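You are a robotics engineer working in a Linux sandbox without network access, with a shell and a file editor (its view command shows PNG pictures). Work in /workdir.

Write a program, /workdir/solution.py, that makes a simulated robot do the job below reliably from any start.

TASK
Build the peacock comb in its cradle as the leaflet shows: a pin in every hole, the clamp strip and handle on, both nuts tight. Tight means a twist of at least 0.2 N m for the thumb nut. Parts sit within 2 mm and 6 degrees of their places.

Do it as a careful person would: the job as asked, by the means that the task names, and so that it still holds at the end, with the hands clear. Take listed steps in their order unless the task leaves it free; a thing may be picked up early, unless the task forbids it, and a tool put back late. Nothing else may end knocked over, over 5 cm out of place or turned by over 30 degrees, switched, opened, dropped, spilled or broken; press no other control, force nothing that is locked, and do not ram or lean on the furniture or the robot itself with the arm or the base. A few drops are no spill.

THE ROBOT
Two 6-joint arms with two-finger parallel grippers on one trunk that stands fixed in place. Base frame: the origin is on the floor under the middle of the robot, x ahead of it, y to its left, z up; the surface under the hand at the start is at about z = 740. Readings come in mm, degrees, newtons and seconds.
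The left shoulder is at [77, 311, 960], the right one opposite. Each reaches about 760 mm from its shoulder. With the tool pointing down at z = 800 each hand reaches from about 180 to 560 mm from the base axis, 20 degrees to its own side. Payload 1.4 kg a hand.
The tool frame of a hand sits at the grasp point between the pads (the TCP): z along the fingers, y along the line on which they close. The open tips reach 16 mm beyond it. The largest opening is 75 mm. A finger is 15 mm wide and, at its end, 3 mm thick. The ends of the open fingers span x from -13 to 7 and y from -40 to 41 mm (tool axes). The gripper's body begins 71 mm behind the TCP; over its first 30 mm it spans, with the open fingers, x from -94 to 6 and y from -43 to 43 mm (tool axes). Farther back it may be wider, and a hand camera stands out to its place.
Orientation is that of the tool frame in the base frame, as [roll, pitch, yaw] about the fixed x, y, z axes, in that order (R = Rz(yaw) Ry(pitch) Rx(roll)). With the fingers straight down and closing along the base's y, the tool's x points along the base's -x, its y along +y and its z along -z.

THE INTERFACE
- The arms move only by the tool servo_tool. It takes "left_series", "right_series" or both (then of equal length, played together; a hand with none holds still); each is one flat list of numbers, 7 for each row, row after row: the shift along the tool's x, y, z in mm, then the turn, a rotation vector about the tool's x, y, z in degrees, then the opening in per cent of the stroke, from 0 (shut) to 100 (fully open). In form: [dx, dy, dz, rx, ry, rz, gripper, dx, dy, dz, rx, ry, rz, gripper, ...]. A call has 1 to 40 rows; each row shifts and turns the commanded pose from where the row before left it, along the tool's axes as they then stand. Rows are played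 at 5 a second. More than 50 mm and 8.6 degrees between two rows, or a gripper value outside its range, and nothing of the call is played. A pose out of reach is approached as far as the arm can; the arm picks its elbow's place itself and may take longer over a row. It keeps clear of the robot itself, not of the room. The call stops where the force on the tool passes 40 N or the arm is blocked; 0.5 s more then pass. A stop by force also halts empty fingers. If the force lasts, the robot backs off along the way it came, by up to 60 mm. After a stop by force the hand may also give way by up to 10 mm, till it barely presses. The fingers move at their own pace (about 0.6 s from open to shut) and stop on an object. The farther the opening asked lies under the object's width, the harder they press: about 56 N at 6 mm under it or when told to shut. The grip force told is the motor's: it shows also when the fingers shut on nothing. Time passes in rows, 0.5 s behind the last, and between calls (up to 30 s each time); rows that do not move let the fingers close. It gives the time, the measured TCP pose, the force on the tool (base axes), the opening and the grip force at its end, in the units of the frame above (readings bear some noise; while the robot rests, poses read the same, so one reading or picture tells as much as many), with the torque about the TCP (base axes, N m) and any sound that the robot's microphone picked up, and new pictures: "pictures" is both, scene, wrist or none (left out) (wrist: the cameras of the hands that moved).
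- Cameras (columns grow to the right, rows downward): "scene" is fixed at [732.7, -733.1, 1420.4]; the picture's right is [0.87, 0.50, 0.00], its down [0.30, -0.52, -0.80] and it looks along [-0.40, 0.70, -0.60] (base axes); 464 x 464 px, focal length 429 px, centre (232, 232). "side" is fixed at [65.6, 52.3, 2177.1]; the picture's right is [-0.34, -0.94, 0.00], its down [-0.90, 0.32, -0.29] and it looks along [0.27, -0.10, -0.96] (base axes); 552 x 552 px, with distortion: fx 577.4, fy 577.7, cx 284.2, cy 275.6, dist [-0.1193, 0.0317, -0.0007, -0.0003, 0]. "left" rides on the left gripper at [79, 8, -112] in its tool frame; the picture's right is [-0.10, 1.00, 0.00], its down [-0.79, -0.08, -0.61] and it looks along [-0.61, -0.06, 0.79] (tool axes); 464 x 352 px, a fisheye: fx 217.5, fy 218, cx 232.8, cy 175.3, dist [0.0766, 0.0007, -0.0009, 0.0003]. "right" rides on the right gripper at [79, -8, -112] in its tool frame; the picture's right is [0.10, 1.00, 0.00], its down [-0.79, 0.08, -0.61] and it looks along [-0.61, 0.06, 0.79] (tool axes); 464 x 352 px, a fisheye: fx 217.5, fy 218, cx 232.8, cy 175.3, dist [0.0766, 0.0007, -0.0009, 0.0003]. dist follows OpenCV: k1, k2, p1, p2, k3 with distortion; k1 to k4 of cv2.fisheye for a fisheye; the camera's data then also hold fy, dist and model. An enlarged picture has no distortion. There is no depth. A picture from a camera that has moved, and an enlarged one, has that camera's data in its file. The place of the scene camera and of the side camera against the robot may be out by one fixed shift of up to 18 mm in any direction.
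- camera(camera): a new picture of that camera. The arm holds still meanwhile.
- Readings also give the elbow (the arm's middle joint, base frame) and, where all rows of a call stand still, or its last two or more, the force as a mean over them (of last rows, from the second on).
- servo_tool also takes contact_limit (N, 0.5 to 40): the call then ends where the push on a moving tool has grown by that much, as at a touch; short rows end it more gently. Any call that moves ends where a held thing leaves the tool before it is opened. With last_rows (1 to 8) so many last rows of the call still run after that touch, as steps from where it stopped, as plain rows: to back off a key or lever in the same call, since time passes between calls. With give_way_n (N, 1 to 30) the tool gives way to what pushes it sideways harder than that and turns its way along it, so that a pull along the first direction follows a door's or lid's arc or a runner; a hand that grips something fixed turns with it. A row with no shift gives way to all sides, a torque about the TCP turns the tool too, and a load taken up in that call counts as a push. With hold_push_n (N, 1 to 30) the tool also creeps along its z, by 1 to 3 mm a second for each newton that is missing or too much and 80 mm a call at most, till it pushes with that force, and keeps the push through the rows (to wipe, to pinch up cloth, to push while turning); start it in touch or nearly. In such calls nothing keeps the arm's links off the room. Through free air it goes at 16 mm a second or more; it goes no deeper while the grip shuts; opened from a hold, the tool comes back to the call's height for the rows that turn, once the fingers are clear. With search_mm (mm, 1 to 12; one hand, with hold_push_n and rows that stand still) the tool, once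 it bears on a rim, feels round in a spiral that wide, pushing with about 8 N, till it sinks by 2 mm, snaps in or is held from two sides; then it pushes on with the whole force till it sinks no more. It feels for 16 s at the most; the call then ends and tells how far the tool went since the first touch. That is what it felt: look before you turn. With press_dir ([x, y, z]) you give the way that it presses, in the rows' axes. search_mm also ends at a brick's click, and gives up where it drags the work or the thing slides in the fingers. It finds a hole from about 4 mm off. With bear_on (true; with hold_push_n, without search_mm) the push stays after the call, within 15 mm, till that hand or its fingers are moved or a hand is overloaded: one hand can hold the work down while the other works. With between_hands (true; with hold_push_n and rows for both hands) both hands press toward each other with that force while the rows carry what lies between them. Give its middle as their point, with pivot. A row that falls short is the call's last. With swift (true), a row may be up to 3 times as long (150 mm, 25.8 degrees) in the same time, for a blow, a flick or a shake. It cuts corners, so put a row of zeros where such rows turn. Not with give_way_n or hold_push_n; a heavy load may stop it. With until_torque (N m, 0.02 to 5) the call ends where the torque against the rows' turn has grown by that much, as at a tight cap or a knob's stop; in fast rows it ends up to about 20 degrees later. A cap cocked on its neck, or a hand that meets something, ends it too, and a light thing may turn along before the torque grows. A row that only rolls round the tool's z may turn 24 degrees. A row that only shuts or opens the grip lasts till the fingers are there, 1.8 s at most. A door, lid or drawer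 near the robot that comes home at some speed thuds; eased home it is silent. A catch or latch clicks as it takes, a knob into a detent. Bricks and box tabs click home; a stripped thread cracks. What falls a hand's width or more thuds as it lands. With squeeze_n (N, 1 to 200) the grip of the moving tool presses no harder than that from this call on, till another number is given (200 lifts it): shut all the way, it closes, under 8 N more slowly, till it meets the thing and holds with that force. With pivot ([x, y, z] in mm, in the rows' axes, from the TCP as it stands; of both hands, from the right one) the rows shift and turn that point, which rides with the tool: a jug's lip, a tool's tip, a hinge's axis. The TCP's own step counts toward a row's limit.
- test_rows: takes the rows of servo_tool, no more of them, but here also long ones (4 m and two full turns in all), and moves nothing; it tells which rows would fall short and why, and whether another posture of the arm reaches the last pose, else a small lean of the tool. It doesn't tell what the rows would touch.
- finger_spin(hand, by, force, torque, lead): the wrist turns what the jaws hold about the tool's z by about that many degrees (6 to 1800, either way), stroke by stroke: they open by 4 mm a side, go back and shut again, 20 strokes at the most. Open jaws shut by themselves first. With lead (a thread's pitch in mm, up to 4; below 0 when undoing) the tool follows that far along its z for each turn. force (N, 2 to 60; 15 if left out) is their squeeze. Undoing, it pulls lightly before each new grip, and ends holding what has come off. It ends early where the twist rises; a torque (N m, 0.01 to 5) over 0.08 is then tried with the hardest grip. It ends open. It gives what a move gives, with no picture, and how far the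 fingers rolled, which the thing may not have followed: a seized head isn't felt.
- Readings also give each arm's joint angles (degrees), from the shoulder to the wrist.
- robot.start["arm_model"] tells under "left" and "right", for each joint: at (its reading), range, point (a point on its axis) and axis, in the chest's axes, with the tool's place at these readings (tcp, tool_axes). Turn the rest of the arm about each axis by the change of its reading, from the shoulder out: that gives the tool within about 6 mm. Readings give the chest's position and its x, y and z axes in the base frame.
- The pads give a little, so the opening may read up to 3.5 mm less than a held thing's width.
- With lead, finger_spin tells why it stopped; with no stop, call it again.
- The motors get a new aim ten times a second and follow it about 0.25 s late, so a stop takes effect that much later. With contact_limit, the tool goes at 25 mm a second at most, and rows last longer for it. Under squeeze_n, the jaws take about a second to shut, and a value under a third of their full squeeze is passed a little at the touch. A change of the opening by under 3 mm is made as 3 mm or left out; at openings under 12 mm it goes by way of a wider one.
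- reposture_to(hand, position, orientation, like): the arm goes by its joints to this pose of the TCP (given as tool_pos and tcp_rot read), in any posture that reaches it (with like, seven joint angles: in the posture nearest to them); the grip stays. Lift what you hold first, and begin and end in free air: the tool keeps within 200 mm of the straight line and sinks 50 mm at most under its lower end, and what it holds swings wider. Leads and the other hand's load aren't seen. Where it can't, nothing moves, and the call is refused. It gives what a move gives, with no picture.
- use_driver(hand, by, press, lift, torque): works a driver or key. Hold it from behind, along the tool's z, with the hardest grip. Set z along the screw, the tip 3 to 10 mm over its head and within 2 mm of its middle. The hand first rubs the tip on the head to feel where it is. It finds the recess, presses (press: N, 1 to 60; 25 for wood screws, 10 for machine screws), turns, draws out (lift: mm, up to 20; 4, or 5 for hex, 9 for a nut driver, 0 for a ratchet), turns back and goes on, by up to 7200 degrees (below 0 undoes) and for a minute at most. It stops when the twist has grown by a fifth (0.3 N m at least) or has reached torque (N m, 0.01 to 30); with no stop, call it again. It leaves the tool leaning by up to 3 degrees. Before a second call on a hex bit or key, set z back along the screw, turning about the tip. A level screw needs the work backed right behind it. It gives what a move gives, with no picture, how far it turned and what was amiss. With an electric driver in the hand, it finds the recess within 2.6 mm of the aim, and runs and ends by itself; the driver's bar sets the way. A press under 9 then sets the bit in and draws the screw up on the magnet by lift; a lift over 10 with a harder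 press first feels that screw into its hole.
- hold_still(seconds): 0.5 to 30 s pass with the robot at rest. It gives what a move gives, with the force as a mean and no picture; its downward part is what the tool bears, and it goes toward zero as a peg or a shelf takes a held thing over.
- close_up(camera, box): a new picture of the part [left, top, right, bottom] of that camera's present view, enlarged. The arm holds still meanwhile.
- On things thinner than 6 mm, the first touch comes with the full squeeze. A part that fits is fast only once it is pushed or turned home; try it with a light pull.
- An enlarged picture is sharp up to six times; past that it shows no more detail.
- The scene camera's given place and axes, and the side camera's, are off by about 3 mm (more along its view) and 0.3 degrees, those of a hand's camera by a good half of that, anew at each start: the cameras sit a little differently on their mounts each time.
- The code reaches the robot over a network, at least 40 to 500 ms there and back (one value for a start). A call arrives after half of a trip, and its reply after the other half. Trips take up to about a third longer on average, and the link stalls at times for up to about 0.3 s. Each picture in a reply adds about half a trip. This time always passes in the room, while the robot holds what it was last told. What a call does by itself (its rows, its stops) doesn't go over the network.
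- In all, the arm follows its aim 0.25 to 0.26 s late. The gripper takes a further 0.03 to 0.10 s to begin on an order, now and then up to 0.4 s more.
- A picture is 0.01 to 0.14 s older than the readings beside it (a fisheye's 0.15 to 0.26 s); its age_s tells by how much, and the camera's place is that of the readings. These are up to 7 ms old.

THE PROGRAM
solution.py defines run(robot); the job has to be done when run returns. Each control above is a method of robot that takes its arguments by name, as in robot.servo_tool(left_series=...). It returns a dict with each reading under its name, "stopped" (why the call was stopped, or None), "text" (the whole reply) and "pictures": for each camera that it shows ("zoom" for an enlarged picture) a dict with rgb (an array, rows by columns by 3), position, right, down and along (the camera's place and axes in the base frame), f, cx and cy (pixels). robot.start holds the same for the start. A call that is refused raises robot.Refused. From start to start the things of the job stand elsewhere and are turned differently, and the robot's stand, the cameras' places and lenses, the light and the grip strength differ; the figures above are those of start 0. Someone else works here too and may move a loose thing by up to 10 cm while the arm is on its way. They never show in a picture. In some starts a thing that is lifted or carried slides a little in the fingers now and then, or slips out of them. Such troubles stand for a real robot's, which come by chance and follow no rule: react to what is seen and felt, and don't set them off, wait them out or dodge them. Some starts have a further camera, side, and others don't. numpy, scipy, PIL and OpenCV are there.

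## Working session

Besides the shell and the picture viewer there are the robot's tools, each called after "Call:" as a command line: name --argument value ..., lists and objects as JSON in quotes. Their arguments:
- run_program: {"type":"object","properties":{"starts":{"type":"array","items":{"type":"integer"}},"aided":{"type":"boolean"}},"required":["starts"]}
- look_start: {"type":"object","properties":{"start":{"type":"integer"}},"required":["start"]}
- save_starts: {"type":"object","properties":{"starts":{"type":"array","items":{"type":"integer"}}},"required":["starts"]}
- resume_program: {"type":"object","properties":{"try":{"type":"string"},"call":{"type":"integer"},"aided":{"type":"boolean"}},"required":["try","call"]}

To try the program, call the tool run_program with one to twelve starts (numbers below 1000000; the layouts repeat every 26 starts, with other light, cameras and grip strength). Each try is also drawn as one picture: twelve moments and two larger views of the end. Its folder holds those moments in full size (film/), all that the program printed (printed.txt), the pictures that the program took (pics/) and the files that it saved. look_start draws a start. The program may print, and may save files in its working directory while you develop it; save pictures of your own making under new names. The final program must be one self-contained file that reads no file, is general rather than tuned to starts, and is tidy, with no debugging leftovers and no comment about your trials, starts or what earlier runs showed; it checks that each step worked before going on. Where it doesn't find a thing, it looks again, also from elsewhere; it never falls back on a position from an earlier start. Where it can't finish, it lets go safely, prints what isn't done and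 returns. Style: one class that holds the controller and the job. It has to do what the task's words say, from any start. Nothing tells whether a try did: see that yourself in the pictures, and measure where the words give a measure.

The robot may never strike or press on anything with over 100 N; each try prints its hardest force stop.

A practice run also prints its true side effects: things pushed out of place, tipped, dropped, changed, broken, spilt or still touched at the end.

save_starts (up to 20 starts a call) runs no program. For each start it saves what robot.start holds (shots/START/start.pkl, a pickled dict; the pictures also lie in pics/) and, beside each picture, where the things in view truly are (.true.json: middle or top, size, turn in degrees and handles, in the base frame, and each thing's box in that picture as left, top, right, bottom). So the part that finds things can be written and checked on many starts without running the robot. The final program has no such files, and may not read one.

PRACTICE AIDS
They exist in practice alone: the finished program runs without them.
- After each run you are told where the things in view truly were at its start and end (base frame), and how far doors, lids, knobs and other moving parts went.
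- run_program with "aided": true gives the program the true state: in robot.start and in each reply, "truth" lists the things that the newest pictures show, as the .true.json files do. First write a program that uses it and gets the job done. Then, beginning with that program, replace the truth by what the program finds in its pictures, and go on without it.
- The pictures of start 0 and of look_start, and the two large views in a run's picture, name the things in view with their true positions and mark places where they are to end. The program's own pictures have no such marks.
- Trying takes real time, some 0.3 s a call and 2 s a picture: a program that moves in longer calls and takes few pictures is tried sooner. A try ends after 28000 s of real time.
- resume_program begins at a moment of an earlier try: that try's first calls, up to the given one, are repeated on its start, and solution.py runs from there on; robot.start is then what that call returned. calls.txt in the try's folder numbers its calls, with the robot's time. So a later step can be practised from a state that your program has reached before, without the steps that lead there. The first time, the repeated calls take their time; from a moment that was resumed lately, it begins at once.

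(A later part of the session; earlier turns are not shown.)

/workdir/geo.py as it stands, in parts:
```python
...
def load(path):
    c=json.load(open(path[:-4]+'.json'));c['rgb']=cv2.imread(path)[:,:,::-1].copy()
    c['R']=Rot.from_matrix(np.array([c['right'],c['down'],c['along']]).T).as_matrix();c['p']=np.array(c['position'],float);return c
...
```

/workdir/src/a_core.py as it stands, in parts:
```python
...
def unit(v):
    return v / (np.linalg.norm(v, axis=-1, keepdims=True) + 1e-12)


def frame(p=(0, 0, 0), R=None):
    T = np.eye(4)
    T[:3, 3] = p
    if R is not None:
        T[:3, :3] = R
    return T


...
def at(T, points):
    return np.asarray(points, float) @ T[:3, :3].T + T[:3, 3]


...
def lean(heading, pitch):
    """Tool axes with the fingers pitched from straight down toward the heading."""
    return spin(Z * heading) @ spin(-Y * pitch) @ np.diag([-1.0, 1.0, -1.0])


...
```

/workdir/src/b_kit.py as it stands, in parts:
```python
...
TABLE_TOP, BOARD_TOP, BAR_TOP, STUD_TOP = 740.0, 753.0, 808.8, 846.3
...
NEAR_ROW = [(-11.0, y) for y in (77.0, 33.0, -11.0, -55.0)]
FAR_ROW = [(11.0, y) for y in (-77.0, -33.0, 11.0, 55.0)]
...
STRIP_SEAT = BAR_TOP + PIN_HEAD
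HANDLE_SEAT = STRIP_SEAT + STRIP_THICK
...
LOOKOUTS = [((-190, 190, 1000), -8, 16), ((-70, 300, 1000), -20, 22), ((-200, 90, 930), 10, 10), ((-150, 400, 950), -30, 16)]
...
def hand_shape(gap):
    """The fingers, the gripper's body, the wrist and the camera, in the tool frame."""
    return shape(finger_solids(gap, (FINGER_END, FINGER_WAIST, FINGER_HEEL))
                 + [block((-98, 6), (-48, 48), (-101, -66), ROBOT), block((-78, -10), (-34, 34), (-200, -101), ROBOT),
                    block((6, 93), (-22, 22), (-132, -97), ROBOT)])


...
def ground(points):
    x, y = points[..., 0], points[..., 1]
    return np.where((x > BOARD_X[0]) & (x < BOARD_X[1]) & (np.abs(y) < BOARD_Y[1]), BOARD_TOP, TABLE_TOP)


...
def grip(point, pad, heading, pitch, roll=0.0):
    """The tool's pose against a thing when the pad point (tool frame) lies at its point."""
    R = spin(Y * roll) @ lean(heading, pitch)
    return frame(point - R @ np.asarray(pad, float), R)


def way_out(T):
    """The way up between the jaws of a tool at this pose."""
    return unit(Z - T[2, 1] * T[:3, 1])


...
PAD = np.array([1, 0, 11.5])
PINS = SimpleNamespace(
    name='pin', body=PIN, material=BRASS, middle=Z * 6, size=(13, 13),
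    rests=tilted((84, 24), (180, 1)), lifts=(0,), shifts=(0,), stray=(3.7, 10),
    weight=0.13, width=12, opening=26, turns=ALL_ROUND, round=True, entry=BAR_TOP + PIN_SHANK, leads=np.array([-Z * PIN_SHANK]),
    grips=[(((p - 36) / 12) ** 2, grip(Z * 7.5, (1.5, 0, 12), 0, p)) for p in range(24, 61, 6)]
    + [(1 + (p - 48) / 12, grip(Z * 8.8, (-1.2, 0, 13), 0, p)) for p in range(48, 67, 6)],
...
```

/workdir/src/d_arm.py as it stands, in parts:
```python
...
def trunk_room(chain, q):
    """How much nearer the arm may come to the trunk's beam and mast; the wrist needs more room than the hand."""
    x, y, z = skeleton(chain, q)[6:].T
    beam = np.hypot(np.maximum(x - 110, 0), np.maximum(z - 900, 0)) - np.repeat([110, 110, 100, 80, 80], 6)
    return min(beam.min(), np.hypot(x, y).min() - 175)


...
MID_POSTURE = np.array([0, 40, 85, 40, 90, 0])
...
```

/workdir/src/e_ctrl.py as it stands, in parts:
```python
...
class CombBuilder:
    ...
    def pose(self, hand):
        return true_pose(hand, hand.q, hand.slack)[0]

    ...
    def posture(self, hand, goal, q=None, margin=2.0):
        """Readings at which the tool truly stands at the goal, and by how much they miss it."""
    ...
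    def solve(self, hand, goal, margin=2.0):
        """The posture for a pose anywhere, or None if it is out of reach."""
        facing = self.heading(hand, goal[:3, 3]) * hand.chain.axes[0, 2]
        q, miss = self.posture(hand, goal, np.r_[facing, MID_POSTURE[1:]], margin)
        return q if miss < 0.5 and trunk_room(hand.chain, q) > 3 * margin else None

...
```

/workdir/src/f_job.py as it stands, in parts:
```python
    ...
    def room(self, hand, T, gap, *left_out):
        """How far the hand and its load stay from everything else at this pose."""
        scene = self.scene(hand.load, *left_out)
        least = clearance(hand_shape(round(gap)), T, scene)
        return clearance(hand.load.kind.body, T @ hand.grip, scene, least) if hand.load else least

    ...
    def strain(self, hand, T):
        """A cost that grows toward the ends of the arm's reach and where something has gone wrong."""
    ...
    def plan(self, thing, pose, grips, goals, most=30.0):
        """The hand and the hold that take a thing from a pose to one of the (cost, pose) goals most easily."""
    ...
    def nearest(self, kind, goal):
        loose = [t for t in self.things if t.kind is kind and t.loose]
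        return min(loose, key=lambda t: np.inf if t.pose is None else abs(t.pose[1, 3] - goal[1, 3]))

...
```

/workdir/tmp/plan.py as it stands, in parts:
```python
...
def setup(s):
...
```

View /workdir/runs/045_start24/film.png

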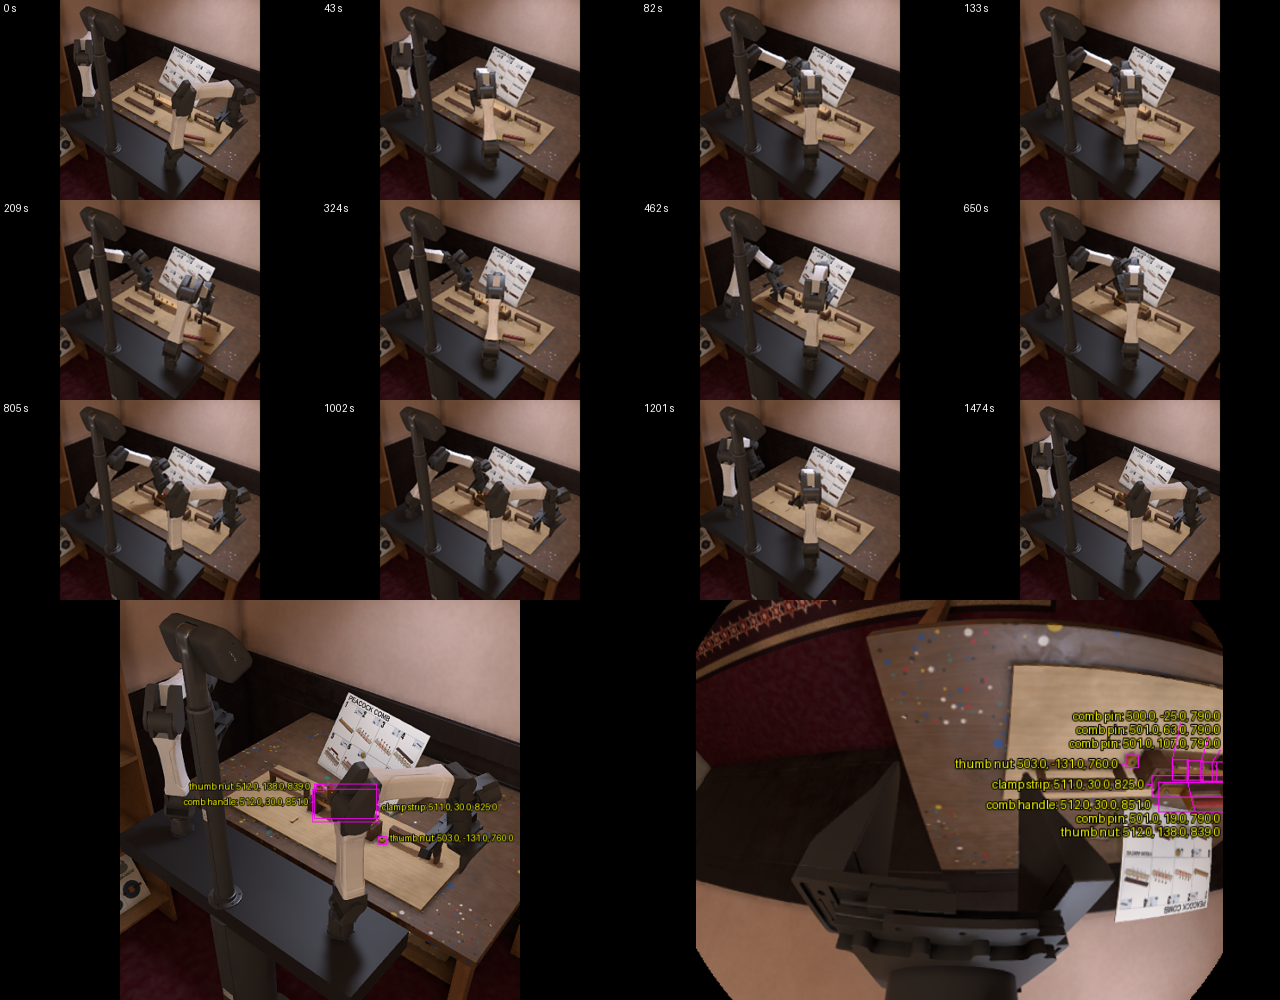

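```bash
cd /workdir; cp solution.py old/final_045.py; cat runs/045_start22/calls.txt | cut -c1-200; ls runs/045_start22/pics; cat dev_hooks.py; ls; ls tmp exp
```

```text
1 3.1 s servo_tool
2 6.0 s servo_tool
3 6.3 s camera
4 14.4 s servo_tool
5 19.0 s servo_tool
6 19.5 s close_up
7 20.0 s close_up
8 24.6 s servo_tool
9 31.5 s servo_tool
10 36.6 s servo_tool
11 42.9 s servo_tool
000_left.json
000_left.png
000_right.json
000_right.png
000_scene.json
000_scene.png
000_side.json
000_side.png
004_scene.json
004_scene.png
005_left.json
005_left.png
007_left.json
007_left.png
008_zoom.json
008_zoom.png
010_zoom.json
010_zoom.png
011_left.json
011_left.png
013_right.json
013_right.png


# ================= dev hooks
import pickle,time,traceback
np.set_printoptions(precision=2,suppress=True,linewidth=220)
_T0=time.time();_LOG=open('dev.txt','w');_DATA=[]
def log(*a): print(*a,file=_LOG,flush=True)
def _draw(view,things,others=(),s=2,sp=3.0):
    im=cv2.resize(view.rgb.astype(np.uint8),None,fx=s,fy=s,interpolation=cv2.INTER_CUBIC)
    for i,(b,T) in enumerate(things):
        l=outline(view,b,T,[*others,*[t for j,t in enumerate(things) if j!=i],*getattr(view,'hidden',())],sp)
        for u,sg in zip(project(view,l.points),l.sign):
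            cv2.circle(im,tuple(int(round(x)) for x in ((u+.5)*s-.5)*4),3,(0,255,0) if sg else (0,255,255),-1,cv2.LINE_AA,2)
    return im
_N=[0]
def snap(tag,views,things,others=(),s=1.25):
    if not views: return
    ims=[_draw(v,things,others,s=s,sp=5.0) for v in views];h=max(i.shape[0] for i in ims)
    im=np.concatenate([np.pad(i,((0,h-i.shape[0]),(0,0),(0,0))) for i in ims],1)
    _N[0]+=1;cv2.imwrite('v%03d_%s.jpg'%(_N[0],tag.replace(' ','_')),im[:,:,::-1]);log('   snap',_N[0],tag)
_TRUTH=[];_LAST={};_NAMES=('comb pin','clamp strip','comb handle','thumb nut')
class _Counter:
    def __init__(s,r): s._r=r;s.n=0
    def __getattr__(s,k):
        v=getattr(s._r,k)
        if k in('start','Refused') or not callable(v): return v
        def f(*a,**kw):
            s.n+=1;r=v(*a,**kw)
            extra=[l for l in r.get('text','').split('\n') if l and not l.startswith(('time_s','left_','right_','chest','left joints','right joints','stops so far'))]
            if r.get('stopped') or (extra and k not in('camera','close_up')): log('  !! call',s.n,k,r.get('stopped'),extra)
            for t in (r.get('truth') or {}).get('things',[]) if isinstance(r.get('truth'),dict) else r.get('truth') or []:
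                if t['name'] in _TRUTH and k!='close_up': log('      TRUE',t['name'],t['centre'],t['yaw'],t['tilt'],t['foot_top_z'],{k:v for k,v in t.items() if k not in('name','centre','yaw','tilt','foot_top_z','size','box')})
            tr=r.get('truth')
            if tr and k!='close_up':
                tr=tr.get('things',[]) if isinstance(tr,dict) else tr;_DATA.append(dict(kind='truth',n=s.n,things=tr))
                for t in tr:
                    old=_LAST.get(t['name'],[])
                    if t['name'] in _NAMES and old and min(np.linalg.norm(np.array(t['centre'])-o) for o in old)>12 and t['centre'][2]<785: log('      MOVED',t['name'],t['centre'],t['yaw'],t['tilt'])
                    _LAST.setdefault(t['name'],[]).append(np.array(t['centre']))
            return r
        return f
_play=CombBuilder.play
def _p(self,hand,path=(),*a,**k):
    q0=hand.q;T0=self.pose(hand);want=true_pose(hand,path[-1],hand.slack)[0] if len(path) else T0
    r=_play(self,hand,path,*a,**k);T=self.pose(hand);n=hand.name
    log('#%d'%self.robot.n,n[0],'t%.0f'%self.reply['time_s'],'rows',len(path),'at',T[:3,3].round(1),'err',between(want,T,want[:3,3]).round(1),'dq',(path[-1]-q0).round(1) if len(path) else '','F',self.reply[n+'_ft_force'],self.reply[n+'_moment'],'gap',hand.gap,self.reply[n+'_grasp_force'])
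    _DATA.append(dict(kind='play',h=n,q0=q0,path=np.array(path),q=hand.q,cmd=inverse(hand.chain,hand.aim,hand.q)[0],free=k.get('free',True),tau=torques(hand.chain,hand.q),drag=hand.drag.copy(),n=self.robot.n))
    return r
CombBuilder.play=_p
_pv=CombBuilder.place_view
def _v(self,hand,picture,*a,**k):
    v=_pv(self,hand,picture,*a,**k);v.n=self.robot.n;v.hand=hand.name;return v
CombBuilder.place_view=_v
_fit=fit
_BODIES=dict(KIT=KIT,PIN=PIN,STRIP=STRIP,HANDLE=HANDLE,NUT=NUT,DESK=DESK)
def _name(b): return next((k for k,v in _BODIES.items() if v is b),None)
def fit(views,body,T,cov,pivot=None,others=(),*a,**k):
    r=_fit(views,body,T,cov,pivot,others,*a,**k)
    if _name(body) not in (None,'KIT'):
        _DATA.append(dict(kind='fit',body=_name(body),T=T,cov=cov,pivot=pivot,others=[(_name(b),P) for b,P in others],pose=r.pose,found=r.found,snap=_N[0]+1,
            views=[dict(n=getattr(v,'n',None),hand=getattr(v,'hand',None),pose=v.pose,hidden=[(abs(b.solids[0].points[:,1]).min()*2,P) for b,P in v.hidden]) for v in views]))
    return r
def dump(b):
    hs=[SimpleNamespace(**{**vars(h),'view':None,'load':None if h.load is None else [t is h.load for t in b.things].index(True),'nut':None if h.nut is None else [t is h.nut for t in b.things].index(True)}) for h in b.hands]
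    pickle.dump((hs,[{**vars(t),'kind':t.kind.name} for t in b.things]),open('state_%d.pkl'%b.robot.n,'wb'));log('STATE',b.robot.n,'cpu %.0f real %.0f'%(time.process_time(),time.time()-_T0))
def restore(robot,path,start=0):
    b=CombBuilder(SimpleNamespace(start=pickle.load(open('/workdir/shots/%d/start.pkl'%start,'rb'))));b.robot=robot
    if path:
        b.hands,ts=pickle.load(open('/workdir/'+path,'rb'));K={k.name:k for k in (PINS,STRIPS,HANDLES,NUTS)}
        b.things=[SimpleNamespace(**{**t,'kind':K[t['kind']]}) for t in ts]
        for h in b.hands: h.load=None if h.load is None else b.things[h.load];h.nut=None if h.nut is None else b.things[h.nut]
    return b
_run=run
def run(robot):
    try: _run(_Counter(robot))
    except Exception: log(traceback.format_exc());print(traceback.format_exc()[-800:])
    pickle.dump(_DATA,open('log.pkl','wb'))
__pycache__
base.py
dev_hooks.py
dv.py
exp
f.sh
geo.py
kin.py
mk.sh
mont.py
old
pics
runs
shots
show.sh
solution.py
src
start0
sub.py
sum.sh
tmp
exp:
e1.py
e10.py
e11.py
e12.py
e13.py
e14.py
e15.py
e16.py
e17.py
e18.py
e19.py
e2.py
e3.py
e4.py
e5.py
e6.py
e7.py
e8.py
e9.py

tmp:
C.pkl
C2.pkl
V.pkl
a.png
a.py
an.py
b.png
ba.py
c1.txt
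c2.txt
cal.pkl
cover.py
det.py
dev.txt
drift.py
e.py
ex1.py
ex10.py
ex11.py
ex2.py
ex3.py
ex4.py
ex5.py
ex6.py
ex7.py
ex8.py
ex9.py
fk.py
h1.pkl
h1.py
hand1.py
ik.py
lag1.py
lag2.py
lag3.py
lag4.py
lagrec.pkl
ls.py
m.jpg
m.png
m.py
m2.py
map.py
map2.py
nutyaw.py
o.txt
o1.txt
o2.txt
p1.txt
p2.txt
plan.py
pr.pkl
pr.py
pr2.py
rnd.py
t1.py
t2.py
t3.py
t4.py
t5.py
t6.py
t7.py
t8.py
t9.py
tight.py
total.py
```

```bash
cd /workdir; cat tmp/cover.py; echo -----; cat tmp/map2.py; echo -----; cat base.py; echo ----; nproc
```

```text
exec(open('tmp/plan.py').read().split("if __name__")[0])
s,sg=int(sys.argv[1]),int(sys.argv[2])
b,y0=setup(s)
for hole in NEAR_ROW+FAR_ROW:
    g=frame((*hole,BAR_TOP));t=b.nearest(PINS,g);t.pose=g;t.loose=False
b.things[0].pose=frame(Z*STRIP_SEAT);b.things[1].pose=frame(Z*HANDLE_SEAT);b.things[3].pose=None;t=b.things[2]
holds=sorted(NUTS.grips+[g for g in NUTS.spare_grips if g[1][2,2]<-0.15 and g[0]==0],key=lambda g:g[0])
print('y0',y0)
for x in (-50,-40,-30,-20,-10,0,20,50,80):
    row=''
    for y in range(0,400*sg,30*sg):
        t.pose=P=frame((x,y,753))
        if clearance(NUT,frame(Z*1.5)@P,b.scene(t))<0.5: row+='  #';continue
        starts=[(0,P@frame(R=R)) for R in NUTS.turns];best=99
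        for c,hold in holds:
            for h in b.hands:
                cost,S=b.easiest(h,t,starts,hold,min(best,30))
                if S is not None: best=cost
            if best<4: break
        row+='%3d'%best if best<99 else '  -'
    print('%4d'%x,row,flush=True)
-----
__name__='x';exec(open('/workdir/tmp/plan.py').read())
b,y0=setup(5)
for hole in NEAR_ROW+FAR_ROW:
    g=frame((*hole,BAR_TOP));t=b.nearest(PINS,g);t.pose=g;t.loose=False
b.things[0].pose=frame(Z*STRIP_SEAT);b.things[1].pose=frame(Z*HANDLE_SEAT);b.things[3].pose=None
t=b.things[2];t.pose=frame((-30,0,753));C=hand_shape(42).points
for p in range(24,73,8):
    T=t.pose@grip(Z*10,PAD,0,p);P=at(T,C)
    print(p,'room %.1f'%b.room(b.hands[1],T,42,t),'ground %.1f'%(P[:,2]-ground(P)-0.15*(14-C[:,2])).min(),C[(P[:,2]-ground(P)-0.15*(14-C[:,2])).argmin()],b.strain(b.hands[1],T))
-----
import numpy as np,pickle,time
from scipy.spatial.transform import Rotation as Rot
np.set_printoptions(precision=2,suppress=True,linewidth=200)
def tool(head,pitch,roll=0):
    return (Rot.from_euler('z',head,degrees=True)*Rot.from_euler('y',-pitch,degrees=True)*Rot.from_euler('x',roll,degrees=True)).as_matrix()@np.diag([-1.,1,-1])
def rv(R): return np.degrees(Rot.from_matrix(R).as_rotvec())
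class B:
    def __init__(s,robot):
        s.robot=robot;s.r=robot.start;s.log=[]
        s.cmd={h:s.pose(h) for h in ('left','right')};s.g={'left':100,'right':100}
    def pose(s,h):
        return np.array(s.r[h+'_tool_pos']),Rot.from_euler('xyz',s.r[h+'_tcp_rot'],degrees=True).as_matrix()
    def go(s,h,p,R,g=None,step=30,turn=7,still=1,tag='',**kw):
        p0,R0=s.cmd[h];p=np.array(p,float)
        if g is not None:s.g[h]=g
        w=Rot.from_matrix(R0.T@R).as_rotvec()
        n=int(max(1,np.ceil(np.linalg.norm(p-p0)/step),np.ceil(np.degrees(np.linalg.norm(w))/turn)))
        rows=[]
        for i in range(n):
            Ri=R0@Rot.from_rotvec(w*i/n).as_matrix()
            rows+=[*(Ri.T@(p-p0)/n),*np.degrees(w/n),s.g[h]]
        rows+=[0,0,0,0,0,0,s.g[h]]*still
        s.r=s.robot.servo_tool(**{h+'_series':[float(x) for x in rows]},**kw)
        s.cmd[h]=(p,R)
        pm,Rm=s.pose(h)
        print(tag,h,'t',s.r['time_s'],'cmd',p,'err',pm-p,rv(Rm@R.T),'F',s.r[h+'_ft_force'],s.r[h+'_moment'],'gap',s.r[h+'_finger_gap'],s.r['stopped'] or '')
        s.log.append(dict(h=h,cmd=(p,R),r={k:v for k,v in s.r.items() if k!='pictures'},pic={k:{a:b for a,b in v.items() if a!='rgb'} for k,v in s.r.get('pictures',{}).items()}))
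        return s.r
    def save(s): pickle.dump(s.log,open('log.pkl','wb'))
----
2
```

Call:
save_starts --starts '[16,17,18,19,20,21,22,23,24,25]'

```text
shots/16: start.pkl, pics/000_scene.true.json, pics/000_right.true.json, pics/000_left.true.json, pics/000_side.true.json
shots/17: start.pkl, pics/000_scene.true.json, pics/000_right.true.json, pics/000_left.true.json, pics/000_side.true.json
shots/18: start.pkl, pics/000_scene.true.json, pics/000_right.true.json, pics/000_left.true.json, pics/000_side.true.json
shots/19: start.pkl, pics/000_scene.true.json, pics/000_right.true.json, pics/000_left.true.json, pics/000_side.true.json
shots/20: start.pkl, pics/000_scene.true.json, pics/000_right.true.json, pics/000_left.true.json, pics/000_side.true.json
shots/21: start.pkl, pics/000_scene.true.json, pics/000_right.true.json, pics/000_left.true.json, pics/000_side.true.json
shots/22: start.pkl, pics/000_scene.true.json, pics/000_right.true.json, pics/000_left.true.json, pics/000_side.true.json
shots/23: start.pkl, pics/000_scene.true.json, pics/000_right.true.json, pics/000_left.true.json, pics/000_side.true.json
shots/24: start.pkl, pics/000_scene.true.json, pics/000_right.true.json, pics/000_left.true.json, pics/000_side.true.json
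shots/25: start.pkl, pics/000_scene.true.json, pics/000_right.true.json, pics/000_left.true.json, pics/000_side.true.json
```

```bash
cd /workdir; cat tmp/plan.py; python3 - <<'EOF'
import json,glob
for s in range(26):
    ts={}
    for f in glob.glob(f'shots/{s}/pics/*.true.json'):
        d=json.load(open(f)); d=d['things'] if isinstance(d,dict) else d
        for t in d: ts[(t['name'],tuple(t['centre']))]=t
    st=[t for t in ts.values() if t['name']=='clamp strip'][0];y0=st['centre'][1]-200
    print(s,'y0',y0,' | '.join('%s (%d,%d,%d) yaw %d tilt %s'%(t['name'][-6:],t['centre'][0]-511,t['centre'][1]-y0,t['centre'][2],t['yaw'],t.get('tilt')) for t in ts.values() if t['name'] in('comb handle','thumb nut')))
EOF
```

```text
import json,pickle,glob,time,sys
exec(''.join(open(f).read() for f in sorted(glob.glob('/workdir/src/*.py'))))
np.set_printoptions(precision=2,suppress=True,linewidth=220)
log=print
def snap(*a): pass
def setup(s):
    st=pickle.load(open('/workdir/shots/%d/start.pkl'%s,'rb'));b=CombBuilder(SimpleNamespace(start=st))
    tr={}
    for f in glob.glob('/workdir/shots/%d/pics/*true.json'%s):
        j=json.load(open(f))
        for t in (j if isinstance(j,list) else j['things']): tr[(t['name'],tuple(t['centre']))]=t
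    y0=[t for t in tr.values() if t['name']=='clamp strip'][0]['centre'][1]-200
    for h in b.hands: h.to_kit=frame((-511,-y0,0))
    b.things[0].pose=frame((-105,200,761));k=2
    for t in tr.values():
        c=np.array(t['centre'])-(511,y0,0)
        if t['name']=='comb handle':
            R=spin(Z*(t['yaw']+90))@spin(Y*t['tilt']*(t['tilt']>10)*SG);b.things[1].pose=frame(c-R@(Z*22),R)
        if t['name']=='thumb nut':
            R=spin(-Y*t['tilt']);b.things[k].pose=frame(c-R@(Z*7.5),R);k+=1
    if s==1: b.things[1].pose=pickle.load(open('/workdir/tmp/h1.pkl','rb'))
    return b,y0
SG=1
def show(tag,w,t0):
    if not w: print('  ',tag,'NONE','%.1fs'%(time.time()-t0));return
    print('  ',tag,w.hand.name,'%.1f'%w.cost,'pick',(w.start@w.hold)[:3,2],'put',(w.goal@w.hold)[:3,2],'x',(w.start@w.hold)[:3,0].round(1),(w.goal@w.hold)[:3,0].round(1),'at',w.goal[:3,3].round(),w.goal[:3,2],'%.1fs'%(time.time()-t0))
if __name__=='__main__':
  for s in map(int,sys.argv[2:]):
    b,y0=setup(s);print('START',s,y0)
    for hole in NEAR_ROW+FAR_ROW:
        g=frame((*hole,BAR_TOP));t=b.nearest(PINS,g)
        if 'p' in sys.argv[1]:
            t0=time.time();show('pin %d'%t.pose[1,3],b.plan_direct(t,t.pose,g),t0)
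        t.pose=g;t.loose=False
    for K,g in ((STRIPS,frame(Z*STRIP_SEAT)),(HANDLES,frame(Z*HANDLE_SEAT)),(NUTS,frame((0,108,838))),(NUTS,frame((0,-108,838)))):
        t=b.nearest(K,g)
        if t.pose is None: print('  missing',K.name);continue
        if K.name[0] in sys.argv[1]:
          for k in range(3):
            t0=time.time();w=b.plan_direct(t,t.pose,g);show('%s %s tilt %.0f'%(K.name,t.pose[:2,3].round(),np.arccos(t.pose[2,2])/DEG),w,t0)
            if w and w.cost<=5: break
            direct=w
            t0=time.time()
            try: w=b.plan_detour(t,g,direct.cost-3 if direct else 60)
            except Unfinished as e: print('   FAIL',e,time.time()-t0);break
            show('  detour',w,t0)
            if not w: break
            P=w.goal
            if P[2,2]>0.85: R=spin(Z*np.arctan2(-P[0,1],P[1,1])/DEG);t.pose=lying(K,R,np.r_[at(P,K.middle)[:2],753])
            else: t.pose=P
        t.pose=g;t.loose=False
        if K is NUTS and 's' in sys.argv[1]:
            t.pose=frame(g[:3,3]*(1,1,0)+Z*NUT_SEAT);t0=time.time();b.sweep(b.hands[int(g[1,3]<0)],t);print('   %.1fs'%(time.time()-t0))
0 y0 -20.0 handle (-105,-200,775) yaw -90 tilt 0 | mb nut (-83,-46,760) yaw 125 tilt 0 | mb nut (-55,-172,760) yaw -65 tilt 0
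1 y0 -20.0 handle (-61,-430,760) yaw -8 tilt 118 | mb nut (-175,222,760) yaw 86 tilt 0 | mb nut (-16,-183,760) yaw -40 tilt 0
2 y0 30.0 handle (-75,-235,775) yaw 78 tilt 0 | mb nut (-49,-55,760) yaw 166 tilt 0 | mb nut (-151,-147,760) yaw -99 tilt 0
3 y0 30.0 handle (-75,-355,770) yaw -90 tilt 4 | mb nut (-174,-154,760) yaw -175 tilt 0 | mb nut (-163,230,760) yaw -52 tilt 0
4 y0 -20.0 handle (-105,-200,775) yaw -90 tilt 0 | mb nut (-45,-105,760) yaw 28 tilt 0 | mb nut (-190,-99,752) yaw 163 tilt 53
5 y0 -70.0 handle (-175,-221,770) yaw -109 tilt 4 | mb nut (-196,133,753) yaw 90 tilt 90 | mb nut (-42,188,760) yaw -108 tilt 0
6 y0 30.0 handle (-158,-192,775) yaw 70 tilt 0 | mb nut (-24,201,760) yaw 30 tilt 0 | mb nut (-175,27,760) yaw 5 tilt 0
7 y0 30.0 handle (-54,-229,775) yaw -88 tilt 0 | mb nut (-150,-236,760) yaw 55 tilt 0 | mb nut (-105,12,760) yaw -56 tilt 0
8 y0 30.0 handle (-124,-316,775) yaw -127 tilt 0 | mb nut (-45,-59,760) yaw 74 tilt 0 | mb nut (-191,-22,751) yaw 31 tilt 48
9 y0 80.0 handle (-66,-315,775) yaw -87 tilt 0 | mb nut (-175,234,760) yaw -117 tilt 0 | mb nut (-194,-1,747) yaw -85 tilt 0
10 y0 80.0 handle (-136,-244,775) yaw 115 tilt 0 | mb nut (-164,98,760) yaw 144 tilt 0 | mb nut (-18,-295,760) yaw -157 tilt 0
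11 y0 30.0 handle (-163,-283,775) yaw -74 tilt 0 | mb nut (-56,-238,760) yaw -143 tilt 0 | mb nut (-43,201,760) yaw -166 tilt 0
12 y0 -70.0 handle (-154,-97,775) yaw -77 tilt 0 | mb nut (-62,-144,760) yaw 48 tilt 0 | mb nut (-193,148,749) yaw 31 tilt 20
13 y0 30.0 handle (-130,-250,775) yaw -88 tilt 0 | mb nut (-194,-1,747) yaw -23 tilt 0 | mb nut (-47,-169,760) yaw -64 tilt 0
14 y0 -70.0 handle (-152,-257,775) yaw -90 tilt 0 | mb nut (-159,95,760) yaw -148 tilt 0 | mb nut (-104,-168,760) yaw -42 tilt 0
15 y0 30.0 handle (-140,-300,775) yaw -106 tilt 0 | mb nut (-195,-83,753) yaw 90 tilt 90 | mb nut (-55,-142,760) yaw -127 tilt 0
16 y0 -70.0 handle (-179,-122,770) yaw 76 tilt 4 | mb nut (-42,189,760) yaw 131 tilt 0 | mb nut (-36,-341,760) yaw -96 tilt 0
17 y0 -70.0 handle (-209,-147,751) yaw 91 tilt 90 | mb nut (-153,56,760) yaw -8 tilt 0 | mb nut (-46,-66,760) yaw 36 tilt 0
18 y0 30.0 handle (-171,-206,775) yaw 101 tilt 0 | mb nut (-57,-143,760) yaw -177 tilt 0 | mb nut (-39,167,760) yaw 58 tilt 0
19 y0 -20.0 handle (-123,-306,775) yaw -112 tilt 0 | mb nut (-32,-303,760) yaw 104 tilt 0 | mb nut (-66,7,760) yaw 88 tilt 0
20 y0 30.0 handle (-108,-224,775) yaw -105 tilt 0 | mb nut (-32,265,760) yaw -65 tilt 0 | mb nut (-66,-16,760) yaw 38 tilt 0
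21 y0 30.0 handle (-18,-410,770) yaw -22 tilt 4 | mb nut (-51,-234,760) yaw -24 tilt 0 | mb nut (-194,77,747) yaw 40 tilt 0
22 y0 130.0 handle (-109,-334,775) yaw 108 tilt 0 | mb nut (-38,332,760) yaw 35 tilt 0 | mb nut (-31,-343,760) yaw -125 tilt 0
23 y0 30.0 handle (-62,-330,775) yaw -89 tilt 0 | mb nut (-202,161,753) yaw -86 tilt 90 | mb nut (-136,11,760) yaw 21 tilt 0
24 y0 30.0 handle (-152,-276,775) yaw 112 tilt 0 | mb nut (-8,-161,760) yaw -30 tilt 0 | mb nut (-169,-3,760) yaw 90 tilt 0
25 y0 -70.0 handle (-96,-274,775) yaw -78 tilt 0 | mb nut (-46,106,760) yaw 21 tilt 0 | mb nut (-165,-204,760) yaw 115 tilt 0
```

```bash
cd /workdir; (timeout 550 python3 tmp/plan.py pchts 22 > tmp/p1.txt 2>&1 &) ; timeout 550 python3 tmp/plan.py t 24 2>&1 | cut -c1-200; sleep 20; cat tmp/p1.txt | cut -c1-200
```

```text
START 24 30.0
   thumb nut [-169.   -3.] tilt 0 left 0.0 pick [ 0.26 -0.26 -0.93] put [ 0.36 -0.1  -0.93] x [-0.7  0.7 -0.4] [-0.9  0.2 -0.4] at [  0. 108. 838.] [0. 0. 1.] 0.4s
   thumb nut [  -8. -161.] tilt 0 NONE 2.8s
     detour NONE 32.6s
START 22 130.0
   pin 200 left 0.9 pick [ 0.59  0.   -0.81] put [ 0.57 -0.15 -0.81] x [-0.8  0.  -0.6] [-0.8  0.2 -0.6] at [-11.  77. 809.] [0. 0. 1.] 0.9s
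   pin 242 left 0.9 pick [ 0.57  0.15 -0.81] put [ 0.57 -0.15 -0.81] x [-0.8 -0.2 -0.6] [-0.8  0.2 -0.6] at [-11.  33. 809.] [0. 0. 1.] 0.9s
   pin -200 left 1.4 pick [ 0.47 -0.47 -0.74] put [ 0.65 -0.17 -0.74] x [-0.5  0.5 -0.7] [-0.7  0.2 -0.7] at [-11. -11. 809.] [0. 0. 1.] 1.8s
   pin -242 right 1.2 pick [ 0.65  0.17 -0.74] put [ 0.47  0.47 -0.74] x [-0.7 -0.2 -0.7] [-0.5 -0.5 -0.7] at [-11. -55. 809.] [0. 0. 1.] 1.6s
   pin -284 right 1.4 pick [ 0.65  0.17 -0.74] put [ 0.65  0.17 -0.74] x [-0.7 -0.2 -0.7] [-0.7 -0.2 -0.7] at [ 11. -77. 809.] [0. 0. 1.] 1.7s
   pin -326 right 1.7 pick [ 0.65  0.17 -0.74] put [ 0.47  0.47 -0.74] x [-0.7 -0.2 -0.7] [-0.5 -0.5 -0.7] at [ 11. -33. 809.] [0. 0. 1.] 2.0s
   pin 284 left 0.9 pick [ 0.57  0.15 -0.81] put [ 0.57 -0.15 -0.81] x [-0.8 -0.2 -0.6] [-0.8  0.2 -0.6] at [ 11.  11. 809.] [0. 0. 1.] 0.9s
   pin 326 left 0.9 pick [ 0.57  0.15 -0.81] put [ 0.57 -0.15 -0.81] x [-0.8 -0.2 -0.6] [-0.8  0.2 -0.6] at [ 11.  55. 809.] [0. 0. 1.] 0.9s
   clamp strip [-105.  200.] tilt 0 left 2.7 pick [-0.    0.41 -0.91] put [ 0.   -0.41 -0.91] x [ 0.  -0.9 -0.4] [-0.   0.9 -0.4] at [  0.   0. 821.] [0. 0. 1.] 0.4s
   handle [-109. -334.] tilt 0 left 3.5 pick [ 0.38 -0.49 -0.78] put [ 0.21 -0.59 -0.78] x [-0.1  0.8 -0.6] [ 0.2  0.8 -0.6] at [  0.   0. 829.] [0. 0. 1.] 2.0s
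   thumb nut [-38. 332.] tilt 0 left 0.0 pick [ 0.36  0.1  -0.93] put [ 0.36 -0.1  -0.93] x [-0.9 -0.2 -0.4] [-0.9  0.2 -0.4] at [  0. 108. 838.] [0. 0. 1.] 0.3s
SWEEP left 6.332116272037371 18 [ 0.12  0.25 -0.96]
   0.9s
   thumb nut [ -31. -343.] tilt 0 right 1.3 pick [ 0.54  0.14 -0.83] put [ 0.48  0.28 -0.83] x [-0.8 -0.2 -0.6] [-0.7 -0.4 -0.6] at [   0. -108.  838.] [0. 0. 1.] 1.2s
SWEEP right 1.8250290505022735 11 [ 0.14  0.54 -0.83]
   1.2s
```

```bash
cd /workdir; cat > tmp/fixed.py <<'EOF'
__name__='x';exec(open('/workdir/tmp/plan.py').read())
b,y0=setup(22)
for y0 in (-170,-120,-70,-20,30,80,130,180):
    for h in b.hands: h.to_kit=frame((-511,-y0,0))
    out=[]
    for h in b.hands:
        r=''
        for point,pitch in (((-130,120*h.side,940),15),((-150,30*h.side,880),5)):
            r+='Y' if b.solve(h,frame(point,lean(b.heading(h,point),pitch))) is not None else '-'
        r+=' '
        for (x,y,z),heading,pitch in LOOKOUTS:
            r+='Y' if b.solve(h,frame((x,y*h.side,z),lean(heading*h.side,pitch))) is not None else '-'
        r+=' '
        for distance,heading in product((350,400,450),(45,60,75)):
            R=lean(-heading*h.side,38);T=frame(Z*835-R@(h.eye[:3,3]+distance*unit(np.array([-0.4,0,1]))),R)
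            r+='Y' if b.solve(h,T) is not None else '-'
        out.append(r)
    print(y0,out)
h=b.hands[1];h.to_kit=frame((-511,-130,0))
for pitch in (5,10,15,20,25):
    point=(-150,-30,880);T=frame(point,lean(b.heading(h,point),pitch))
    q,miss=b.posture(h,T,np.r_[b.heading(h,point)*h.chain.axes[0,2],MID_POSTURE[1:]]);print(pitch,q,miss,trunk_room(h.chain,q))
print(h.chain.limits)
EOF
python3 tmp/fixed.py
```

```text
-170 ['Y- YYYY YYYYYYYYY', 'YY YYYY YYYYY-YY-']
-120 ['Y- YYYY YYYYYYYYY', 'YY YYYY YYYYYYYY-']
-70 ['YY YYYY YYYYYYYYY', 'YY YYYY YYYYYYYYY']
-20 ['YY YYYY YYYYYYYYY', 'YY YYYY YYYYYYYYY']
30 ['YY YYYY YYYYYYYYY', 'YY YYYY YYYYYYYYY']
80 ['YY YYYY YYYYYYYY-', 'YY YYYY YYYYYYYYY']
130 ['YY YYYY YYYYYYYY-', 'Y- YYYY YYYYYYYYY']
180 ['YY YYYY YYYYY-YY-', 'Y- YYYY YYYYYYYYY']
5 [53.03 73.64 10.   86.   90.    0.  ] 62.3919350267533 63.64005143672571
10 [53.03 62.06 32.42 75.53 90.    0.  ] 0.000627914667562746 58.56150000003083
15 [53.03 52.2  51.15 61.65 90.    0.  ] 0.007956519216225278 54.594615202325286
20 [53.03 45.58 63.6  50.82 90.    0.  ] 0.006860819387173639 53.27706589703709
25 [53.03 40.27 73.77 40.97 90.    0.  ] 0.007663769446285337 53.58381699178665
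[[-148.  173.]
 [ -88.  118.]
 [   2.  175.]
 [ -88.   88.]
 [   2.  178.]
 [-118.  118.]]
```

```bash
cd /workdir; cat > tmp/gap.py <<'EOF'
__name__='x';exec(open('/workdir/tmp/plan.py').read())
b,y0=setup(24)
for hole in NEAR_ROW+FAR_ROW:
    g=frame((*hole,BAR_TOP));t=b.nearest(PINS,g);t.pose=g;t.loose=False
b.things[0].pose=frame(Z*STRIP_SEAT);b.things[1].pose=frame(Z*HANDLE_SEAT);b.things[3].pose=None
t=b.things[2];t.pose=frame((-8,-161,753));h=b.hands[1]
print('heading',b.heading(h,t.pose[:3,3]))
for gap in (42,36,32):
  print('gap',gap)
  C=hand_shape(gap).points
  for p in range(16,73,8):
    row=''
    for a in range(-45,106,15):
        T=t.pose@grip(Z*10,PAD,a,p);P=at(T,C)
        r=min(b.room(h,frame(way_out(T)*w)@T,gap,t) for w in (0,20,40))
        r2=min(b.room(h,frame(unit(way_out(T)-2*unit(T[:3,2]*(1,1,0)))*w)@T,gap,t) for w in (0,20,40))
        s=b.strain(h,T)
        row+=' %5.1f/%5.1f%s'%(r,r2,' ' if s<5 else '*' if s<30 else '#')
    print(p,row,'ground %.1f'%(P[:,2]-ground(P)-0.15*(14-C[:,2])).min())
EOF
python3 tmp/gap.py
```

```text
heading 20.885652877447843
gap 42
16   -7.2/-13.9   -9.4/-10.2  -10.0/-10.0   -7.1/ -7.1   -7.0/ -7.0   -8.3/ -8.3  -10.6/-10.6   -6.5/ -6.5   -6.7/ -6.7   -3.9/ -6.6   -7.3/ -7.3  ground 4.7
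24  -10.2/-13.5  -10.2/-10.2  -10.9/-10.9   -6.5/ -6.5   -6.8/ -6.8   -5.7/ -5.7   -5.0/ -5.0   -4.6/ -4.6   -5.9/ -5.7   -5.0/ -6.1   -3.2/ -5.3  ground 4.4
32   -9.6/-13.5  -10.1/-10.1  -10.9/-10.9   -5.1/ -5.1   -4.8/ -4.8   -4.9/ -4.9   -4.8/ -4.8   -5.2/ -5.2   -6.0/ -5.7   -5.4/ -6.3   -5.4/ -6.6  ground 4.2
40  -12.8/-15.5  -12.5/-12.5   -9.5/ -9.5   -4.2/ -4.2   -3.2/ -3.2   -3.6/ -3.6   -4.4/ -4.4   -5.8/ -5.8   -6.7/ -6.7   -6.0/ -6.9  -13.4/-13.4  ground 4.1
48  -14.6/-16.4  -13.4/-13.4   -7.6/ -7.6   -4.0/ -4.0   -2.0/ -2.0   -1.9/ -1.9   -3.5/ -3.5   -5.6/ -5.6   -7.2/ -7.2   -6.0/ -6.7  -17.2/-17.2  ground -2.4
56  -17.6/-17.6  -11.8/-11.8   -6.9/ -6.9   -5.6/ -5.6   -5.6/ -5.6   -5.6/ -5.6   -5.6/ -5.6   -5.6/ -5.6   -9.5/ -9.5   -6.9/ -6.9  -16.3/-16.6  ground -22.2
64  -19.8/-19.8  -12.1/-12.1  -12.1/-12.1  -12.1/-12.1  -12.1/-12.1  -12.1/-12.1  -12.1/-12.1  -12.1/-12.1  -12.1/-12.1  -12.1/-12.1  -16.6/-16.8* ground -41.8
72  -19.9/-19.9  -19.9/-19.9  -19.9/-19.9  -19.9/-19.9  -19.9/-19.9  -19.9/-19.9  -19.9/-19.9  -19.9/-19.9  -19.9/-19.9  -19.9/-19.9  -19.9/-19.9# ground -60.6
gap 36
16   -7.2/-11.8   -7.0/ -8.6   -7.1/ -7.1   -6.0/ -6.0   -5.3/ -5.3   -7.2/ -7.2   -9.1/ -9.1   -6.7/ -6.7   -6.7/ -6.7   -3.8/ -6.6   -6.4/ -6.4  ground 4.7
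24  -10.6/-11.8  -10.1/-10.1   -8.5/ -8.5   -5.6/ -5.6   -4.3/ -4.3   -4.5/ -4.5   -4.6/ -4.6   -5.6/ -5.6   -5.7/ -5.7   -5.7/ -5.9   -4.0/ -5.3  ground 4.4
32  -10.9/-13.0  -10.4/-10.4   -8.0/ -8.0   -5.9/ -5.9   -4.1/ -4.1   -3.5/ -3.5   -3.5/ -3.5   -5.8/ -5.8   -5.7/ -5.7   -5.4/ -6.3   -5.4/ -6.6  ground 4.2
40  -10.8/-13.9  -10.4/-10.4   -6.7/ -6.7   -5.4/ -5.4   -0.4/ -0.4   -2.4/ -2.4   -3.2/ -3.2   -5.3/ -5.3   -6.7/ -6.7   -6.3/ -6.9  -13.4/-13.4  ground 4.1
48  -13.2/-14.3  -11.1/-11.1   -5.5/ -5.5   -5.6/ -5.6    0.9/  0.9    0.3/  0.3   -1.6/ -1.6   -3.9/ -3.9  -10.0/-10.0   -6.5/ -6.7  -17.2/-17.2  ground -2.4
56  -17.6/-17.6  -10.3/-10.3   -5.6/ -5.6   -5.6/ -5.6   -5.6/ -5.6   -5.6/ -5.6   -5.6/ -5.6   -5.6/ -5.6   -9.9/ -9.9   -6.9/ -6.8  -16.3/-16.6  ground -22.2
64  -17.6/-17.6  -12.1/-12.1  -12.1/-12.1  -12.1/-12.1  -12.1/-12.1  -12.1/-12.1  -12.1/-12.1  -12.1/-12.1  -12.1/-12.1  -12.1/-12.1  -16.6/-16.8* ground -41.8
72  -19.9/-19.9  -19.9/-19.9  -19.9/-19.9  -19.9/-19.9  -19.9/-19.9  -19.9/-19.9  -19.9/-19.9  -19.9/-19.9  -19.9/-19.9  -19.9/-19.9  -19.9/-19.9# ground -60.6
gap 32
16   -5.6/-10.4   -7.0/ -7.8   -5.9/ -5.9   -6.0/ -6.0   -4.1/ -4.1   -6.6/ -6.6   -7.3/ -7.3   -6.6/ -6.6   -6.7/ -6.7   -3.8/ -6.4   -8.4/ -8.4  ground 4.7
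24   -9.4/-10.6  -10.1/-10.1   -6.6/ -6.6   -4.3/ -4.3   -3.6/ -3.6   -4.1/ -4.1   -5.2/ -5.2   -5.3/ -5.3   -5.7/ -5.7   -5.7/ -5.7   -4.5/ -5.9  ground 4.4
32   -9.4/-11.6   -9.8/ -9.8   -6.0/ -6.0   -4.0/ -4.0   -3.5/ -3.5   -4.1/ -4.1   -4.7/ -4.7   -4.9/ -4.9   -5.4/ -5.4   -5.4/ -6.3   -5.4/ -6.6  ground 4.2
40   -9.5/-12.5   -9.7/ -9.7   -5.3/ -5.3   -4.2/ -4.2    1.1/  1.1   -2.4/ -2.4   -3.2/ -3.2   -4.9/ -4.9   -6.6/ -6.6   -6.3/ -6.9  -13.4/-13.4  ground 4.1
48  -13.2/-13.2   -9.7/ -9.7   -5.3/ -5.3   -3.8/ -3.8    2.8/  2.8    1.9/  1.9   -1.6/ -1.6   -3.5/ -3.5   -8.1/ -8.1   -6.7/ -6.7  -17.2/-17.2  ground -2.4
56  -16.6/-16.6   -9.3/ -9.3   -5.6/ -5.6   -5.6/ -5.6   -5.6/ -5.6   -5.6/ -5.6   -5.6/ -5.6   -5.6/ -5.6   -8.0/ -8.0   -6.9/ -6.8  -16.3/-16.6  ground -22.2
64  -16.2/-16.2  -12.1/-12.1  -12.1/-12.1  -12.1/-12.1  -12.1/-12.1  -12.1/-12.1  -12.1/-12.1  -12.1/-12.1  -12.1/-12.1  -12.1/-12.1  -16.6/-16.8* ground -41.8
72  -19.9/-19.9  -19.9/-19.9  -19.9/-19.9  -19.9/-19.9  -19.9/-19.9  -19.9/-19.9  -19.9/-19.9  -19.9/-19.9  -19.9/-19.9  -19.9/-19.9  -19.9/-19.9# ground -60.6
```

```bash
cd /workdir; ls runs/045_start24/pics | tail -30; tail -32 runs/045_start24/calls.txt; cat mont.py
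```

```text
615_zoom.json
615_zoom.png
616_zoom.json
616_zoom.png
617_zoom.json
617_zoom.png
618_zoom.json
618_zoom.png
619_zoom.json
619_zoom.png
620_zoom.json
620_zoom.png
621_zoom.json
621_zoom.png
622_zoom.json
622_zoom.png
623_zoom.json
623_zoom.png
624_zoom.json
624_zoom.png
625_zoom.json
625_zoom.png
629_left.json
629_left.png
630_right.json
630_right.png
631_zoom.json
631_zoom.png
632_zoom.json
632_zoom.png
540 1351.0 s servo_tool
541 1356.7 s servo_tool
542 1357.1 s camera
543 1357.7 s camera
544 1358.6 s close_up
545 1359.1 s close_up
546 1396.7 s servo_tool
547 1404.1 s servo_tool
548 1404.5 s camera
549 1405.1 s camera
550 1406.0 s close_up
551 1406.6 s close_up
552 1408.0 s close_up
553 1408.5 s close_up
554 1410.1 s close_up
555 1410.7 s close_up
556 1412.1 s close_up
557 1412.7 s close_up
558 1414.2 s close_up
559 1414.8 s close_up
560 1416.2 s close_up
561 1416.7 s close_up
562 1418.3 s close_up
563 1418.8 s close_up
564 1425.2 s servo_tool
565 1430.7 s servo_tool
566 1431.1 s camera
567 1431.8 s camera
568 1432.6 s close_up
569 1433.2 s close_up
570 1468.0 s servo_tool
571 1473.4 s servo_tool
import sys
from PIL import Image
def mont(files,out,cols=2,scale=1.0):
    ims=[Image.open(f).convert('RGB') for f in files]
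    if scale!=1: ims=[i.resize((int(i.width*scale),int(i.height*scale)),Image.LANCZOS) for i in ims]
    w=max(i.width for i in ims);h=max(i.height for i in ims)
    rows=(len(ims)+cols-1)//cols
    M=Image.new('RGB',(w*cols,h*rows))
    for k,i in enumerate(ims): M.paste(i,((k%cols)*w,(k//cols)*h))
    M.save(out)
if __name__=='__main__':
    mont(sys.argv[4:],sys.argv[1],int(sys.argv[2]),float(sys.argv[3]))
```

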